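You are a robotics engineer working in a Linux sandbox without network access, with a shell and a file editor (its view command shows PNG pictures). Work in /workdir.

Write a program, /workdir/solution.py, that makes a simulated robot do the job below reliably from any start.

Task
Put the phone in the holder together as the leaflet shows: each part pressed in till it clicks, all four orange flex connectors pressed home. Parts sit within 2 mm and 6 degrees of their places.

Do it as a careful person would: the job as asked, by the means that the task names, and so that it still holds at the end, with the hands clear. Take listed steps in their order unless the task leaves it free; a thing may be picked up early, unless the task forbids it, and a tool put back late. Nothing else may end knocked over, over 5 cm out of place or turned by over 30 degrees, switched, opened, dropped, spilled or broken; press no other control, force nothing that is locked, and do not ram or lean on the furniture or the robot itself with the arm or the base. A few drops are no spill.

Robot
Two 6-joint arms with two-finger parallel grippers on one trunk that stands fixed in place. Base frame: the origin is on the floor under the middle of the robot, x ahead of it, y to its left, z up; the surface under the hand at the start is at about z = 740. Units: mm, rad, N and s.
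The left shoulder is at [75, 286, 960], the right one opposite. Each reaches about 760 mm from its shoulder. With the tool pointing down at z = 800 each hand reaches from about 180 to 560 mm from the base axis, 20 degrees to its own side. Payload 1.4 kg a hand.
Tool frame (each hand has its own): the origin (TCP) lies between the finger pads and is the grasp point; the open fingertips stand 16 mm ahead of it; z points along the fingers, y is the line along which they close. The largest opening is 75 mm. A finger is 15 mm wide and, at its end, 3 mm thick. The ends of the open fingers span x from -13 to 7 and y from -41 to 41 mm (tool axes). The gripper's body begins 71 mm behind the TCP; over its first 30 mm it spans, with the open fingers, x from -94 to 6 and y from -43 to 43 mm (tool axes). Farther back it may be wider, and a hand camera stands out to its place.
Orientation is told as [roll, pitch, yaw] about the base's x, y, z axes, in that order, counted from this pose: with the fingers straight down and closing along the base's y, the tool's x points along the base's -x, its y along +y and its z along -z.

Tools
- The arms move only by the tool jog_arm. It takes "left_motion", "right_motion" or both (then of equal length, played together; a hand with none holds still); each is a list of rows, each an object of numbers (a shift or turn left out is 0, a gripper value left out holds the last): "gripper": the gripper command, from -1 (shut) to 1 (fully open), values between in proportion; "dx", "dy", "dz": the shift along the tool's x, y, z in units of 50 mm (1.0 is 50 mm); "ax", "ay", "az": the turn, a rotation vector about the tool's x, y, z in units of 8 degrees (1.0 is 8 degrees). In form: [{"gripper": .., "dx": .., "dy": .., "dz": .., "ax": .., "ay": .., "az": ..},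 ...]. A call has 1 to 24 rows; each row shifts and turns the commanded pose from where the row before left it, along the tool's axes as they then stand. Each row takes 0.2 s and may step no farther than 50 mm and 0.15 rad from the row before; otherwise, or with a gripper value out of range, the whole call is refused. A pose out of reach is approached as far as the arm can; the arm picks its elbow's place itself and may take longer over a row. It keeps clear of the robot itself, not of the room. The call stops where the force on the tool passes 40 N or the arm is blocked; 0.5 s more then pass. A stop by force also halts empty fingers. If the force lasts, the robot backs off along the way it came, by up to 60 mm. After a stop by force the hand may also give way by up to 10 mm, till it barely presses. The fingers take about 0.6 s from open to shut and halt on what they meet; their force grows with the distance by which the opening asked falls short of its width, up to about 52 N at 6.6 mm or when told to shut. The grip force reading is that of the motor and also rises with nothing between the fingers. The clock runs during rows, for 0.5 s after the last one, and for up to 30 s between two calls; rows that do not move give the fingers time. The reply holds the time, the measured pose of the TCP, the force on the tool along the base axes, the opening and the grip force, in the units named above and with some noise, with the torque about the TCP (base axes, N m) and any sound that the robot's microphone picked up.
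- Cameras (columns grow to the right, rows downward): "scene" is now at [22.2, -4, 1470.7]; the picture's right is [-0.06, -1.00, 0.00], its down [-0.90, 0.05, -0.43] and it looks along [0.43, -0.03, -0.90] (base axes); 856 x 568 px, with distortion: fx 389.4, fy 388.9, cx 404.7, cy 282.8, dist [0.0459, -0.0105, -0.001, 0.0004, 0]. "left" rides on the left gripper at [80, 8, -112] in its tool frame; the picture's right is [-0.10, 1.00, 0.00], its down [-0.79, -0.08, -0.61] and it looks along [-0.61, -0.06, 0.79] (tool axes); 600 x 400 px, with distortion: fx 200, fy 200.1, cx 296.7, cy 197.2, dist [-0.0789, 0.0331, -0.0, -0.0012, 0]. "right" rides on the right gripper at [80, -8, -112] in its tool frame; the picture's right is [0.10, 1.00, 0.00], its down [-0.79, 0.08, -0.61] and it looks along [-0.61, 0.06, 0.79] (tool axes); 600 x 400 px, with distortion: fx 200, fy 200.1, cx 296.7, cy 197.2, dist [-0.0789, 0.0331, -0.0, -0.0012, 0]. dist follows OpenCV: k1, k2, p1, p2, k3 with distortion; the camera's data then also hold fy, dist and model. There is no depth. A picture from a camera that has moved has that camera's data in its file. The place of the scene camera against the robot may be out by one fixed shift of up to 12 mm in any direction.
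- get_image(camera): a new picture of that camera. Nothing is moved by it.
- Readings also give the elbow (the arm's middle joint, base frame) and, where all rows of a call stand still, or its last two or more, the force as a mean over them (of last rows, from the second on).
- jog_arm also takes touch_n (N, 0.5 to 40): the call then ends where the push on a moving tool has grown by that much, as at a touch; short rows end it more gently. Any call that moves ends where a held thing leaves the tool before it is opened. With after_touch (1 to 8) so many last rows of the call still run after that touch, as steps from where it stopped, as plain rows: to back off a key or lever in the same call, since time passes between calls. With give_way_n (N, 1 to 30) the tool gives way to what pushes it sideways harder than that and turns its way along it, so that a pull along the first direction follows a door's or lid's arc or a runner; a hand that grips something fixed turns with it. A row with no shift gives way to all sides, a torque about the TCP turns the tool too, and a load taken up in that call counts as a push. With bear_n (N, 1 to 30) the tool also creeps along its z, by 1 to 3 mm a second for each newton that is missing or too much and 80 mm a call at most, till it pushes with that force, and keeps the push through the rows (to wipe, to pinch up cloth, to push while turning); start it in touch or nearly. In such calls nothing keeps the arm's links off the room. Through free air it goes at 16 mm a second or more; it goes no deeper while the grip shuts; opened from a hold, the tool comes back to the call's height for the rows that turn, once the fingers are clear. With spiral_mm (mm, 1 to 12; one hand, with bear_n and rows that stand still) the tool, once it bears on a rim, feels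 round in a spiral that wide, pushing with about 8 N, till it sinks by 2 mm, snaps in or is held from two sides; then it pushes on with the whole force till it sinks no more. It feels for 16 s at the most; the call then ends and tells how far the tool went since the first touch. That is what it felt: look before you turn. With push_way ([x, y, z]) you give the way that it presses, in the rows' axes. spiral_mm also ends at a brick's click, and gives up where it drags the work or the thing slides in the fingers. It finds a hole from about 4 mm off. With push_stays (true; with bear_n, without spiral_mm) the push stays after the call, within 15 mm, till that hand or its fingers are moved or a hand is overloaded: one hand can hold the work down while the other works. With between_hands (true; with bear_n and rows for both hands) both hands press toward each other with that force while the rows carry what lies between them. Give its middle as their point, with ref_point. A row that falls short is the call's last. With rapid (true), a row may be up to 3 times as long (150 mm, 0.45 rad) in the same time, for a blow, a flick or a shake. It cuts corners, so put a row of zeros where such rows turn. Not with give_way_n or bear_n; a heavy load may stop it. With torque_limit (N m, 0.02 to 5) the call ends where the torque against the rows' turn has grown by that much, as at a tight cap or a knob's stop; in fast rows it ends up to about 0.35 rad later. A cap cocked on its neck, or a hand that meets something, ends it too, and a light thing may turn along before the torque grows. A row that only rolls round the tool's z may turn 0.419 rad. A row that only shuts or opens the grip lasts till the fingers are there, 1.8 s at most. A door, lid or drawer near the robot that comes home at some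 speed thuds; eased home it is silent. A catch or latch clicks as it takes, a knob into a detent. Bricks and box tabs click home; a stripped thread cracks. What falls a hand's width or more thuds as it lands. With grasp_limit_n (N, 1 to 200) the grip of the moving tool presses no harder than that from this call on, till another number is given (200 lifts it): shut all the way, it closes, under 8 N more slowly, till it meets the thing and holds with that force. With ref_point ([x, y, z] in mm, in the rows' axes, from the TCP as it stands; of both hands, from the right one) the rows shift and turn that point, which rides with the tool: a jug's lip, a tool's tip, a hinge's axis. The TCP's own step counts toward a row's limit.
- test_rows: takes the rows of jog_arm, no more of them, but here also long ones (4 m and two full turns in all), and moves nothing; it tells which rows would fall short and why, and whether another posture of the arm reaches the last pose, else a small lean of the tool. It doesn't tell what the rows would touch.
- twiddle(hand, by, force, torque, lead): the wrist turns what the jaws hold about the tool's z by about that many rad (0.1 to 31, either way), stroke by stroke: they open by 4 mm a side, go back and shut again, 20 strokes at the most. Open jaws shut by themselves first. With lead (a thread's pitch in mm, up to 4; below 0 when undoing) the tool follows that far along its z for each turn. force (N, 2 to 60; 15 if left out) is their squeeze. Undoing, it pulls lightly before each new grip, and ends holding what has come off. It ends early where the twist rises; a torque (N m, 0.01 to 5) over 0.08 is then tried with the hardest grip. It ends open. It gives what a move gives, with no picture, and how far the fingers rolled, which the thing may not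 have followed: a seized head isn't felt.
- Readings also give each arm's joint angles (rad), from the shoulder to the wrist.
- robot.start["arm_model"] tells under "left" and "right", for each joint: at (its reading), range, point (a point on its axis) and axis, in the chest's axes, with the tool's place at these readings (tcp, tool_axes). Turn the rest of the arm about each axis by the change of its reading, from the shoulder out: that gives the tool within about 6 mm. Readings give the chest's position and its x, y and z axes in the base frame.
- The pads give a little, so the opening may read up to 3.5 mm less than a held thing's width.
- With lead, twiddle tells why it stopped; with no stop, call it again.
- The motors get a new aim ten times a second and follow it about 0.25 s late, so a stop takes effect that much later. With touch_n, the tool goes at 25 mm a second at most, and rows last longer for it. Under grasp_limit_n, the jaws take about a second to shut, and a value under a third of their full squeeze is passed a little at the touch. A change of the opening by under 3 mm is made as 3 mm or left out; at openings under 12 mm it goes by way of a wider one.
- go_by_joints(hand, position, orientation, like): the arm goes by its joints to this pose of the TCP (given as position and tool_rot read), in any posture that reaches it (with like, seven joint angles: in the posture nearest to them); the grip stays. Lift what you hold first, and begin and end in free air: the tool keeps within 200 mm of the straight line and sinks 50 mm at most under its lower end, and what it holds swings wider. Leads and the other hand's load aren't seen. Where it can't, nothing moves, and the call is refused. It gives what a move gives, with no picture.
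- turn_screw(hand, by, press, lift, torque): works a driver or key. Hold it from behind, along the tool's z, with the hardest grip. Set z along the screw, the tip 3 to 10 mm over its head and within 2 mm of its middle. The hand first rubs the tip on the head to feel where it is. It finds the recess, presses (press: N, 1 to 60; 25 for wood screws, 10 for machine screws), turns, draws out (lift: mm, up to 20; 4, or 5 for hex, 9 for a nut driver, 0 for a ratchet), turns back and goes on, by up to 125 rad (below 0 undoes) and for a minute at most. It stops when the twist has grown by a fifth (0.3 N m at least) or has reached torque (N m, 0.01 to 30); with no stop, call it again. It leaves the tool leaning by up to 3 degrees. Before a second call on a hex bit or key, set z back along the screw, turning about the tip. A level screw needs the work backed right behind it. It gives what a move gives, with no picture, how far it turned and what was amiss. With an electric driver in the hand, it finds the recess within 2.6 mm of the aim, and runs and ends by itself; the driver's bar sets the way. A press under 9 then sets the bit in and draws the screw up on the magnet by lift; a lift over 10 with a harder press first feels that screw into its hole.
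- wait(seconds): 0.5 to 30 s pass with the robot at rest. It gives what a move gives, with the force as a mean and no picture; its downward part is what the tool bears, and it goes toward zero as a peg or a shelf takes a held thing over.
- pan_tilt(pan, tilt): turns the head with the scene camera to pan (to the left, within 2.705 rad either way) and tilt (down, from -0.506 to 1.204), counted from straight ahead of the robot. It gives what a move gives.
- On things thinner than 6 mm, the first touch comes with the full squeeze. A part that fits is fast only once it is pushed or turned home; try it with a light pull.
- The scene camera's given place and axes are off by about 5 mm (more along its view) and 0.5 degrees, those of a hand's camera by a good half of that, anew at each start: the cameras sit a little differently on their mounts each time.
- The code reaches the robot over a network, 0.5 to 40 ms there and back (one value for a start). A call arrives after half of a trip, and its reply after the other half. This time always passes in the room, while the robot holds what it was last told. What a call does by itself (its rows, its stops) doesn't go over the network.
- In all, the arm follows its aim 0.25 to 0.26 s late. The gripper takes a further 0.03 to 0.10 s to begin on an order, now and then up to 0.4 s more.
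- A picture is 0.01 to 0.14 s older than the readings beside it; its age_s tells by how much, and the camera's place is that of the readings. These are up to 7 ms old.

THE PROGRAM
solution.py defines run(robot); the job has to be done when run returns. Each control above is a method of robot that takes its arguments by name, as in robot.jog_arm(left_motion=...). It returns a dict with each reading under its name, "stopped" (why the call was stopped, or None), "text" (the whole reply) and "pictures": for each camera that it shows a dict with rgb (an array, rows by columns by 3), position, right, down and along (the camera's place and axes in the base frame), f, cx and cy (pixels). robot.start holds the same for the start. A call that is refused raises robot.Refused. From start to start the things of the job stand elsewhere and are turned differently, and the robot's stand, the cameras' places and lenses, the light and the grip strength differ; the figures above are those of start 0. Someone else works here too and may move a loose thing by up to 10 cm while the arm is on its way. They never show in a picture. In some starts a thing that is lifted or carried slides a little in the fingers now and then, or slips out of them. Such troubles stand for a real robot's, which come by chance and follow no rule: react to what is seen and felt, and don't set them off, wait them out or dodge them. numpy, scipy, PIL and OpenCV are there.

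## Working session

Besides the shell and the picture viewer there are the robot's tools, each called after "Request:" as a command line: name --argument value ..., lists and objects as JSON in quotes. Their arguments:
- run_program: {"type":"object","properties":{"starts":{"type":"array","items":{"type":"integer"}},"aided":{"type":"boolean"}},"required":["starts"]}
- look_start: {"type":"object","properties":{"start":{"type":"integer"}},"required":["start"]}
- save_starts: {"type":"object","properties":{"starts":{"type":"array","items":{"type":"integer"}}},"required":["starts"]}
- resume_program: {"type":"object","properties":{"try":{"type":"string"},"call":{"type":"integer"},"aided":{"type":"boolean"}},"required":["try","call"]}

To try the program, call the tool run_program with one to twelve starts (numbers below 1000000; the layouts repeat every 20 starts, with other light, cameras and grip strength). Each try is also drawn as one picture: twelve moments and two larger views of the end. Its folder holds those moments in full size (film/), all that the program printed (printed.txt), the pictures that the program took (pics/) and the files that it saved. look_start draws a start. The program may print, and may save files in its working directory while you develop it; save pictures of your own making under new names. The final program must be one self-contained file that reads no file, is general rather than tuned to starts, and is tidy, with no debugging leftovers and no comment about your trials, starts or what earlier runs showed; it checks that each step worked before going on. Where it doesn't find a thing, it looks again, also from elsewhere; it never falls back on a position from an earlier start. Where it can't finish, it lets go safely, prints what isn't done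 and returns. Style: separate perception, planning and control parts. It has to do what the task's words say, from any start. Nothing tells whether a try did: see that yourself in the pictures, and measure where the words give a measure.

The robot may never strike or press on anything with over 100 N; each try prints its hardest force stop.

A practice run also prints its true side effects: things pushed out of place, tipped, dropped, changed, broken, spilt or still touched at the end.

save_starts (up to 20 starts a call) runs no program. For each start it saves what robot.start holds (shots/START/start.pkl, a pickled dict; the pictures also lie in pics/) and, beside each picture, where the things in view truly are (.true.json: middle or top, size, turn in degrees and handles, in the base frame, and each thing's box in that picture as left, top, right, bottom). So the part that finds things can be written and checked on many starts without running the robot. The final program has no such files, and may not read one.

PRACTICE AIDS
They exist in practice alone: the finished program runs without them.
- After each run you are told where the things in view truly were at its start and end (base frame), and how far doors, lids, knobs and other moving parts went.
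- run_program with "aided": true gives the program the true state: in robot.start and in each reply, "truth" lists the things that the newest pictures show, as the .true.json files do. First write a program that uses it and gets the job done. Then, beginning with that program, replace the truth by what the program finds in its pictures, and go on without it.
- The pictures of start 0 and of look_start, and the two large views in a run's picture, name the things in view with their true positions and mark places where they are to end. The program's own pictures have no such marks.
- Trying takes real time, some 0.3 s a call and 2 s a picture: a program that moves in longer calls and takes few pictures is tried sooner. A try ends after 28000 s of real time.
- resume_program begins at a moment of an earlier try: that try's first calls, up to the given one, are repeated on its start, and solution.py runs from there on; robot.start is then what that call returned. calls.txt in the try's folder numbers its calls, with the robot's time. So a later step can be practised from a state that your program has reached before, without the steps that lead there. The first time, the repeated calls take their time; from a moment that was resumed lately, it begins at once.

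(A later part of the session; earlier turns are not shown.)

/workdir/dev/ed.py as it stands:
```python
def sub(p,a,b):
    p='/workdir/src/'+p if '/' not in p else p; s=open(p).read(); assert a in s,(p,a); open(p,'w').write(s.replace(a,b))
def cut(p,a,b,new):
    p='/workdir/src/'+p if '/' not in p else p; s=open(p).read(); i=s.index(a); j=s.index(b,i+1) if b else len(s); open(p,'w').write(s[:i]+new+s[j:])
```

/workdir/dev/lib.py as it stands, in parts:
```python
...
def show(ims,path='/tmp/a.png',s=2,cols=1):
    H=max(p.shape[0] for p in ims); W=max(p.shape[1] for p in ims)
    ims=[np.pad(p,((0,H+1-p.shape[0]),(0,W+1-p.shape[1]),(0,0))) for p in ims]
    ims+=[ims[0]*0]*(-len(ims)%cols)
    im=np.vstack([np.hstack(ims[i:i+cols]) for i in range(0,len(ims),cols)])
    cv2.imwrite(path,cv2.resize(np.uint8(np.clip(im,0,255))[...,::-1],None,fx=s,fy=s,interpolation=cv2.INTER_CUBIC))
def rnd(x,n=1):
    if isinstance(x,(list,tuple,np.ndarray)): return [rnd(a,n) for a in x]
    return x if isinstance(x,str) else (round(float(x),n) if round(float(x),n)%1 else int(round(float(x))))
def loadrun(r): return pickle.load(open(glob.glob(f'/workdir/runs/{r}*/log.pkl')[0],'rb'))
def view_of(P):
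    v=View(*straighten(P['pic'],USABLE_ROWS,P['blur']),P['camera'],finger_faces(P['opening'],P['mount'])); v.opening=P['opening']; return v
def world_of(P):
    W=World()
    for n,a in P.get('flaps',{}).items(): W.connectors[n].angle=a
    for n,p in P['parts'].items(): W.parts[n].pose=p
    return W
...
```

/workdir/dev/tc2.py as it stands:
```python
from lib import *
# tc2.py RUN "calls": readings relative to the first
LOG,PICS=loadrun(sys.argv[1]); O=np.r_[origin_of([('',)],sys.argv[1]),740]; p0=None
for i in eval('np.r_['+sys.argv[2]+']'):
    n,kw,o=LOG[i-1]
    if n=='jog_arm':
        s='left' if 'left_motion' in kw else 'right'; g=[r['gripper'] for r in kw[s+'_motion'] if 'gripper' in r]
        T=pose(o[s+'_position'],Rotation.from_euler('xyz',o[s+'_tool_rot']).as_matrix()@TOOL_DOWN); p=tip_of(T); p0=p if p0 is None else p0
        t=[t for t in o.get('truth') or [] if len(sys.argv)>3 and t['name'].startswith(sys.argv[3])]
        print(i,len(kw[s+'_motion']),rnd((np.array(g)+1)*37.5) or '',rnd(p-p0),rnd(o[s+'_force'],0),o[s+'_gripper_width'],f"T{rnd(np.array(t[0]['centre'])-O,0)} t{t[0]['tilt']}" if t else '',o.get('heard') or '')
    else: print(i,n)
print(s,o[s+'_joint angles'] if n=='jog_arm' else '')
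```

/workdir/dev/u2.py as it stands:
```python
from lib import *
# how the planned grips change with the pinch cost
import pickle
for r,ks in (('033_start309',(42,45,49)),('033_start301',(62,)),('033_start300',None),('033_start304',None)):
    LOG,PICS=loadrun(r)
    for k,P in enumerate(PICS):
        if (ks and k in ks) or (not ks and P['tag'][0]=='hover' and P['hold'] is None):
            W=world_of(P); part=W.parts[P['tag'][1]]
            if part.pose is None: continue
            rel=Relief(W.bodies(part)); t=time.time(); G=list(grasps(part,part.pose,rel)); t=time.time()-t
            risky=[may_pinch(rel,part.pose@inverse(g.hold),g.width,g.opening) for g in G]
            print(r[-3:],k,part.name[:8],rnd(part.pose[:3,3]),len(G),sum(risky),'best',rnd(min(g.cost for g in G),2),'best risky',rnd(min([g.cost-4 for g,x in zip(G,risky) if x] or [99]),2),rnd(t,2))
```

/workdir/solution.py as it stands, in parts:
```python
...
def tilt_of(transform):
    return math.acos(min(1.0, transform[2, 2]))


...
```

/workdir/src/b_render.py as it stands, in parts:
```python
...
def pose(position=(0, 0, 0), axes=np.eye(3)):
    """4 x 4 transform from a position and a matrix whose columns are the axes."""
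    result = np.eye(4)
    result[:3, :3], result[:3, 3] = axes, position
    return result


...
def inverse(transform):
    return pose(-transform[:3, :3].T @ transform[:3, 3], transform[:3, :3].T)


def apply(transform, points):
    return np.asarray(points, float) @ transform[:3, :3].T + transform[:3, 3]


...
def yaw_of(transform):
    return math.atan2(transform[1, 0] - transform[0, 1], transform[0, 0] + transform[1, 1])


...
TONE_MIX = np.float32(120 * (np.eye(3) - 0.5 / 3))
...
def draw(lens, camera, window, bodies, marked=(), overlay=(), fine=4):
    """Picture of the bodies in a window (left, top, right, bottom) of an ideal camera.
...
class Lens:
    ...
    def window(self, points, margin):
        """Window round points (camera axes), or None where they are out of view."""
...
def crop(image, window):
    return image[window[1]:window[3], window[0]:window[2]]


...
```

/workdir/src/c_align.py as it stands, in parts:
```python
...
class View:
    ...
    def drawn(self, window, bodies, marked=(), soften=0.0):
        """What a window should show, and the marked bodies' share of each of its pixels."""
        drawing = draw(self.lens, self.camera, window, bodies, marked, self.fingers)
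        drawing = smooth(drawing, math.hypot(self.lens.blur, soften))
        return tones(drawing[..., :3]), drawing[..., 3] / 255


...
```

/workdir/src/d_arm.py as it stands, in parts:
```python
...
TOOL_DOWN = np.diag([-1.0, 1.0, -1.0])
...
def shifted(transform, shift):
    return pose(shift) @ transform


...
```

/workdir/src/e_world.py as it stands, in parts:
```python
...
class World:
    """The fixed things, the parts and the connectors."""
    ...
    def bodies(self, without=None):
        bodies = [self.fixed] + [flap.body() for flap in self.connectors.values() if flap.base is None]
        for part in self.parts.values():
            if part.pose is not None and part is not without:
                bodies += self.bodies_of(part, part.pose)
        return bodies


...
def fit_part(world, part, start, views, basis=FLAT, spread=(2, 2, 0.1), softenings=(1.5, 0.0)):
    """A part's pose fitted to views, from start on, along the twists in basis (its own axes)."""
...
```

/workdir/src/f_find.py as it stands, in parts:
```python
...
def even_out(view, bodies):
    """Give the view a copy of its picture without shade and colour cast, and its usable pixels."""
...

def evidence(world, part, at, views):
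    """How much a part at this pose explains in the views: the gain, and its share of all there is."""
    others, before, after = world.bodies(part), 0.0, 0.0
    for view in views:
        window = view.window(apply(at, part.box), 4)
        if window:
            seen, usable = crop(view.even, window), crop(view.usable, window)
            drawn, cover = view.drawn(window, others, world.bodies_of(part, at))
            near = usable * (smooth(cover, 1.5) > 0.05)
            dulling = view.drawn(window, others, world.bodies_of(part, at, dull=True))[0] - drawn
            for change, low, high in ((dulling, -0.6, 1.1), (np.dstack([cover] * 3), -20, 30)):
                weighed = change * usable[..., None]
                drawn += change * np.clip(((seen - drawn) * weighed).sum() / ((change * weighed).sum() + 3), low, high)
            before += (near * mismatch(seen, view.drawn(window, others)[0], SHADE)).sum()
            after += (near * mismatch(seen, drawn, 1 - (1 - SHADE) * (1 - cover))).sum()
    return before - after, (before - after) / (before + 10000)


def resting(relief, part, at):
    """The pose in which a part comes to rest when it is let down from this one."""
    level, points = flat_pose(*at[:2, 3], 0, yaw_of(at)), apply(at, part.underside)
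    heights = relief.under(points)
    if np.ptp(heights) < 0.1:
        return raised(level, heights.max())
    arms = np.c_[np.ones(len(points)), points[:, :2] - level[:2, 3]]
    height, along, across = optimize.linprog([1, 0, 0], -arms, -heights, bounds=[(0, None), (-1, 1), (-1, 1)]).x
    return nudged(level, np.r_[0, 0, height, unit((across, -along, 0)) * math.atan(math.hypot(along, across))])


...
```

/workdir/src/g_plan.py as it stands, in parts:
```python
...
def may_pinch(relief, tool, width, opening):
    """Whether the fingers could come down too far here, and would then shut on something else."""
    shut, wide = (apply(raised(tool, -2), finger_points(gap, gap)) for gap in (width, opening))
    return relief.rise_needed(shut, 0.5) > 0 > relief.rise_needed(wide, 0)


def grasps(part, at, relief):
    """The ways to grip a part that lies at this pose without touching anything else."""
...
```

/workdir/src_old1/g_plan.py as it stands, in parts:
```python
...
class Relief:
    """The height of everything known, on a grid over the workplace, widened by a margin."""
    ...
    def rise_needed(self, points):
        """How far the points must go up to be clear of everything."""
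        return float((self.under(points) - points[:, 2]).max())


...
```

```bash
cd /workdir/dev && python - <<'E'
from ed import *
sub('g_plan.py','relief.rise_needed(shut, 0.5) > 0','relief.rise_needed(shut, 0) > 0')
E
python u2.py | awk '$0 !~ /risky 99/'; python - <<'E'
from lib import *
W=World()
for n in ('light sensor','selfie camera','wide-angle camera','vibration motor','earpiece','earphone jack'):
    part=W.parts[n]
    for d in ((0,0),(0.3,0.3),(-0.3,-0.3),(0.6,0.6),(-0.6,0.6)):
        at=shifted(part.post,(*d,0)); rel=Relief(W.bodies(part)); G=list(grasps(part,at,rel))
        out={}
        for g in G:
            tool=at@inverse(g.hold); y=round(57.3*yaw_of(inverse(part.post)@tool@pose(axes=TOOL_DOWN)))%180
            out[y]=min(out.get(y,99),g.cost)
        print(n,d,{k:rnd(v) for k,v in sorted(out.items())})
E
```

```text
309 45 port boa [-112.6, -162.4, 10.2] 270 168 best 0 best risky 0 0.06
309 49 port boa [-110.5, -163.1, 9.9] 417 364 best 0.36 best risky 0 0.07
301 62 vibratio [-112.1, -287, 9.9] 228 128 best 0 best risky 0.38 0.05
300 16 selfie c [-59.5, 164.2, 9.9] 191 4 best 0 best risky 2.29 0.04
300 46 vibratio [-111.8, -287.1, 9.9] 246 152 best 0 best risky 0 0.06
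304 61 vibratio [-112, -287.1, 9.9] 240 144 best 0 best risky 0 0.05
light sensor (0, 0) {0: 0, 90: 0}
light sensor (0.3, 0.3) {0: 0, 90: 0}
light sensor (-0.3, -0.3) {0: 0, 90: 0}
light sensor (0.6, 0.6) {0: 1.1, 90: 0}
light sensor (-0.6, 0.6) {0: 1.5, 90: 0}
selfie camera (0, 0) {0: 0, 90: 0}
selfie camera (0.3, 0.3) {0: 0, 90: 0}
selfie camera (-0.3, -0.3) {0: 0, 90: 0}
selfie camera (0.6, 0.6) {0: 0, 90: 1.9}
selfie camera (-0.6, 0.6) {0: 1.5, 90: 0}
wide-angle camera (0, 0) {0: 0, 90: 0}
wide-angle camera (0.3, 0.3) {0: 0, 90: 0}
wide-angle camera (-0.3, -0.3) {0: 0, 90: 0}
wide-angle camera (0.6, 0.6) {0: 0, 90: 0}
wide-angle camera (-0.6, 0.6) {0: 0, 90: 0}
vibration motor (0, 0) {0: 0, 30: 0, 60: 0, 90: 0, 120: 0, 150: 0}
vibration motor (0.3, 0.3) {0: 0, 30: 0.9, 60: 0.9, 90: 0, 120: 1.1, 150: 1.1}
vibration motor (-0.3, -0.3) {0: 0, 30: 0.9, 60: 0.9, 90: 0, 120: 1.1, 150: 1.1}
vibration motor (0.6, 0.6) {0: 0, 30: 0.4, 60: 0.4, 90: 0, 120: 1.1, 150: 1.1}
vibration motor (-0.6, 0.6) {0: 0, 30: 1.1, 60: 1.1, 90: 0, 120: 0.4, 150: 0.4}
earpiece (0, 0) {0: 0, 90: 0}
earpiece (0.3, 0.3) {0: 0, 90: 0}
earpiece (-0.3, -0.3) {0: 0, 90: 0}
earpiece (0.6, 0.6) {0: 1.5, 90: 0}
earpiece (-0.6, 0.6) {0: 1.1, 90: 0}
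earphone jack (0, 0) {0: 0, 90: 0}
earphone jack (0.3, 0.3) {0: 0, 90: 0}
earphone jack (-0.3, -0.3) {0: 0, 90: 0}
earphone jack (0.6, 0.6) {0: 0, 90: 0.7}
earphone jack (-0.6, 0.6) {0: 0, 90: 0}
```

```bash
cd /workdir/dev && python - <<'E'
from ed import *
sub('g_plan.py','for gap in (width, opening))','for gap in (width - 0.6, opening))')
E
python u2.py | awk '$0 !~ /risky 99/'; python - <<'E'
from lib import *
W=World()
for n in ('light sensor','selfie camera','vibration motor'):
    part=W.parts[n]
    for d in ((0,0),(0.3,0.3),(-0.3,-0.3),(0.3,-0.3),(-0.6,0.6)):
        at=shifted(part.post,(*d,0)); rel=Relief(W.bodies(part)); G=list(grasps(part,at,rel))
        out={}
        for g in G:
            tool=at@inverse(g.hold); y=round(57.3*yaw_of(inverse(part.post)@tool@pose(axes=TOOL_DOWN)))%180
            out[y]=min(out.get(y,99),g.cost)
        print(n,d,{k:rnd(v) for k,v in sorted(out.items())})
E
```

```text
309 45 port boa [-112.6, -162.4, 10.2] 288 192 best 0 best risky 0 0.07
309 49 port boa [-110.5, -163.1, 9.9] 426 376 best 0.36 best risky 0 0.08
301 62 vibratio [-112.1, -287, 9.9] 390 344 best 0 best risky 0 0.08
300 16 selfie c [-59.5, 164.2, 9.9] 191 4 best 0 best risky 2.29 0.05
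300 22 logic bo [44.9, 174.4, 9.9] 75 4 best 0 best risky 2.07 0.03
300 46 vibratio [-111.8, -287.1, 9.9] 378 328 best 0 best risky 0 0.07
304 13 light se [-114.9, 275.2, 9.9] 353 220 best 0 best risky 0 0.07
304 17 selfie c [-114.9, 154.8, 9.9] 530 456 best 0 best risky 0 0.09
304 61 vibratio [-112, -287.1, 9.9] 390 344 best 0 best risky 0 0.07
light sensor (0, 0) {0: 0, 90: 0}
light sensor (0.3, 0.3) {0: 1.1, 90: 0}
light sensor (-0.3, -0.3) {0: 1.1, 90: 0}
light sensor (0.3, -0.3) {0: 1.5, 90: 0}
light sensor (-0.6, 0.6) {0: 1.8, 90: 0}
selfie camera (0, 0) {0: 0, 90: 0}
selfie camera (0.3, 0.3) {0: 0.4, 90: 1.9}
selfie camera (-0.3, -0.3) {0: 1.6, 90: 1.6}
selfie camera (0.3, -0.3) {0: 1.9, 90: 1.6}
selfie camera (-0.6, 0.6) {0: 4, 90: 2.3}
vibration motor (0, 0) {0: 0, 30: 4, 60: 4, 90: 0, 120: 4, 150: 4}
vibration motor (0.3, 0.3) {0: 0, 30: 4, 60: 4, 90: 0, 120: 1.1, 150: 1.1}
vibration motor (-0.3, -0.3) {0: 0, 30: 4, 60: 4, 90: 0, 120: 1.1, 150: 1.1}
vibration motor (0.3, -0.3) {0: 0, 30: 1.1, 60: 1.1, 90: 0, 120: 4, 150: 4}
vibration motor (-0.6, 0.6) {0: 0, 30: 4, 60: 4, 90: 0, 120: 4, 150: 4}
```

```bash
cd /workdir/dev && python - <<'E'
from ed import *
sub('g_plan.py','for gap in (width - 0.6, opening))','for gap in (width - 0.25, opening))')
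E
python - <<'E'
from lib import *
W=World()
for n in ('light sensor','selfie camera','vibration motor'):
    part=W.parts[n]
    for d in ((0,0),(0.3,0.3),(-0.3,-0.3),(0.3,-0.3)):
        at=shifted(part.post,(*d,0)); rel=Relief(W.bodies(part)); G=list(grasps(part,at,rel))
        out={}
        for g in G:
            tool=at@inverse(g.hold); y=round(57.3*yaw_of(inverse(part.post)@tool@pose(axes=TOOL_DOWN)))%180
            out[y]=min(out.get(y,99),g.cost)
        print(n,d,{k:rnd(v) for k,v in sorted(out.items())})
E
cd /workdir; awk '$1>=160 && $1<=200' runs/033_start311/notes.txt | cut -c1-150; cd dev; python tc2.py 033_start311 86:92 earp;  awk '$1>=440 && $1<=520' ../runs/033_start304/notes.txt | cut -c1-150;  awk '$1>=525 && $1<=545' ../runs/033_start300/notes.txt | cut -c1-150
```

```text
light sensor (0, 0) {0: 0, 90: 0}
light sensor (0.3, 0.3) {0: 0, 90: 0}
light sensor (-0.3, -0.3) {0: 0, 90: 0}
light sensor (0.3, -0.3) {0: 0, 90: 0}
selfie camera (0, 0) {0: 0, 90: 0}
selfie camera (0.3, 0.3) {0: 0, 90: 0}
selfie camera (-0.3, -0.3) {0: 0, 90: 0}
selfie camera (0.3, -0.3) {0: 0, 90: 0}
vibration motor (0, 0) {0: 0, 30: 0.8, 60: 0.8, 90: 0, 120: 0.8, 150: 0.8}
vibration motor (0.3, 0.3) {0: 0, 30: 0.9, 60: 0.9, 90: 0, 120: 1.1, 150: 1.1}
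vibration motor (-0.3, -0.3) {0: 0, 30: 0.9, 60: 0.9, 90: 0, 120: 1.1, 150: 1.1}
vibration motor (0.3, -0.3) {0: 0, 30: 1.1, 60: 1.1, 90: 0, 120: 0.9, 150: 0.9}
160 c84 p19 hover earpiece [-59.2 282 7.2] [0.1 0.3 0.2 2.3] 0.30 T[0.2 0 -0.4] y-5 t38/40
172 c91 p19 TROUBLE the fingers missed the earpiece
188 c100 p22 search earpiece ['earpi'] [-58.4 280 3] T[0.4 0 0.5] y-0 t0/0
192 c102 p23 hover earpiece [-58.5 279.9 3] [-0.1 -0.1 0 -0.2] 0.84 T[0.5 0.1 0.5] y-0 t0/0
197 c105 p23 grip l [-0.1 0 -0.3] 5.6 6.0 lean 0.0 yaw -18.7 n 3
86 8 [22] [0, 0, 0] [-5, 1, 4] 23.2 T[-59, 281, 8] t38 
87 8 [22] [1.4, 0.9, 0] [0, 1, 2] 23.5 T[-59, 281, 8] t38 
88 8 [22] [0.5, 0.7, 0.2] [-6, 2, 2] 23.5 T[-59, 281, 8] t38 
89 1  [0.9, 1.2, 0.3] [-1, -1, 4] 23.2 T[-59, 281, 8] t38 
90 1 [0] [1.7, 1.7, 0.6] [-2, 0, 2] 0.0 T[-58, 280, 5] t0 
91 1 [22] [1.8, 1.5, 0.6] [-1, -1, 2] 22.1 T[-58, 280, 5] t0 
left [0.105, 0.728, 0.0, 1.909, 0.651, 2.012, -1.843]
471 c249 p48 GONE port board T[-0.5 -0.9 2.7] y2 t31/27
471 c249 p48 TROUBLE the port board is no longer where it was
492 c258 p51 search port board ['port '] [-111.6 -171.7 9] T[-0.3 -0.5 1.4] y2 t31/27
508 c261 p52 hover port boa [-111.7 -172 10] [-0.1 -0.3 1 1] 0.25 T[-0.3 -0.1 0.4] y2 t31/30
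517 c265 p52 grip r [0.4 0 -0.6] 25.6 26.0 lean 0.0 yaw 98.0 n 4
520 c267 p53 held [0.8 -1.9 -0.3 0.7 1 -0] T[-0.1 0.3 1.5] y-0 t2/1
528 c319 p58 press display  False [-3.1 -1.6 28.3] [6 38.2 21.5] [0.5 -3.5 -7.8] r 0.01 n 7
531 c322 p59 flap display  1.0 T?
```

```bash
cd /workdir/dev && python tc2.py 033_start300 305:323 display; python - <<'E'
from lib import *
ims=[]
LOG,PICS=loadrun('033_start304')
for k in (48,52):
    P=PICS[k]; v=view_of(P); W=world_of(P); part=W.parts['port board']; at=PICS[53]['parts']['port board'] if part.pose is None else part.pose
    at=PICS[52]['parts']['port board']; part.pose=at
    w=v.window(apply(at,part.box),25); even_out(v,W.bodies())
    ims+=[crop(v.image,w),draw(v.lens,v.camera,w,W.bodies(),overlay=v.fingers)[...,:3]]
    print(evidence(W,part,at,[v]))
LOG,PICS=loadrun('033_start300')
for k in (58,59,60,61):
    P=PICS[k]; v=view_of(P); W=world_of(P); w=v.window(apply(W.connectors['display connector'].hinge,[(-25,-20,0),(25,25,0),(25,-20,0),(-25,25,0)]),2); ims.append(crop(v.image,w))
show(ims,s=3,cols=4)
E
```

```text
305 1 [0] [0, 0, 0] [-2, -2, 2] 0.0  
306 13  [28.3, 83.6, 5] [-4, -5, 1] 0.0  
307 get_image
308 6  [27.5, 85.9, -9] [-7, -7, 2] 0.0  
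309 5  [27.7, 109.6, -7.4] [-8, -8, 1] 0.0  
310 6  [27.9, 108.3, -11.1] [4, 3, 1] 0.0  
311 8  [29, 107.1, -10.3] [2, 3, 2] 0.0  
312 8  [28.7, 105.5, -11.9] [2, 3, 1] 0.0  
313 3  [28.9, 105.7, -14.3] [0, 0, 4] 0.0  
314 1  [30.7, 104.4, -15] [4, 5, 10] 0.0  
315 1  [30.9, 103.8, -16.4] [-6, -3, 15] 0.0  
316 1  [31, 103.2, -17.2] [1, 4, 21] 0.0  
317 1  [30.5, 102.9, -18.1] [0, 3, 23] 0.0  
318 1  [29.4, 101.8, -19.5] [0, 3, 26] 0.0  
319 1  [28.9, 102, -19.9] [-3, -2, 28] 0.0  
320 8  [27.1, 101.1, -0.9] [-2, -2, 0] 0.0  
321 1 [40] [27.3, 101.1, -0.8] [-4, -4, 0] 39.9  
322 get_image
right 
(np.float32(1.505407e+06), np.float32(0.23045169))
(np.float32(1.381756e+06), np.float32(0.20477483))
```

View /tmp/a.png

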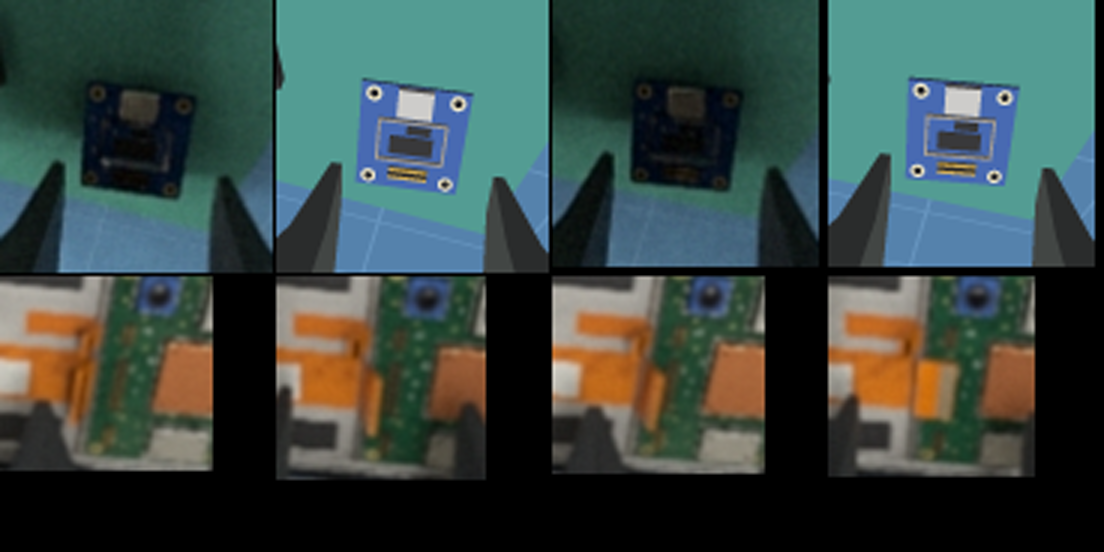

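```bash
cd /workdir/dev && python - <<'E'
from lib import *
import inspect
src=open('/workdir/src/f_find.py').read(); i=src.index('def evidence'); j=src.index('def resting')
LOG,PICS=loadrun('033_start304')
for lo in (-20,-35,-50):
    exec(src[i:j].replace('-20, 30',f'{lo}, 30'),globals())
    for k in (48,52):
        P=PICS[k]; v=view_of(P); W=world_of(P); part=W.parts['port board']; at=PICS[52]['parts']['port board']; part.pose=at
        even_out(v,W.bodies()); print(lo,k,evidence(W,part,at,[v]))
        at2=fit_part(W,part,at,[v],np.eye(6),(2,2,1.5,.12,.12,.2)); print('   ',evidence(W,part,at2,[v]))
w=v.window(apply(at,part.box),25)
def untone(t): return np.exp(t@np.linalg.inv(TONE_MIX).T)-20
show([untone(crop(v.even,w)),untone(v.drawn(w,W.bodies())[0])],s=4,cols=2)
E
```

```text
-20 48 (np.float32(1.505407e+06), np.float32(0.23045169))
    (np.float32(1.7809085e+06), np.float32(0.27269557))
-20 52 (np.float32(1.381756e+06), np.float32(0.20477483))
    (np.float32(1.716767e+06), np.float32(0.25454742))
-35 48 (np.float32(2.732097e+06), np.float32(0.41823664))
    (np.float32(3.136182e+06), np.float32(0.48021722))
-35 52 (np.float32(2.8636005e+06), np.float32(0.42438266))
    (np.float32(3.324938e+06), np.float32(0.49299315))
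-50 48 (np.float32(2.797427e+06), np.float32(0.42823753))
    (np.float32(3.2325885e+06), np.float32(0.49497914))
-50 52 (np.float32(3.041011e+06), np.float32(0.4506747))
    (np.float32(3.5458472e+06), np.float32(0.52574766))
```

View /tmp/a.png

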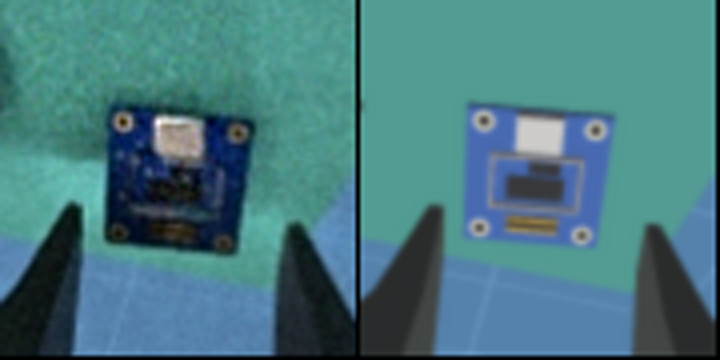

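```bash
cd /workdir/dev && python - <<'E'
from ed import *
sub('f_find.py','''    others, before, after = world.bodies(part), 0.0, 0.0
''','''    others, before, after = world.bodies(part), 0.0, 0.0
    darkest = -20 if part.small else -20 - 40 * tilt_of(at)     # a leaning part may face away from the light
''')
sub('f_find.py','(np.dstack([cover] * 3), -20, 30)','(np.dstack([cover] * 3), darkest, 30)')
E
cd /workdir; ./mk.sh; awk 'length>120' solution.py; ./mk.sh dev/x2.py
```

```text
(no output)
```

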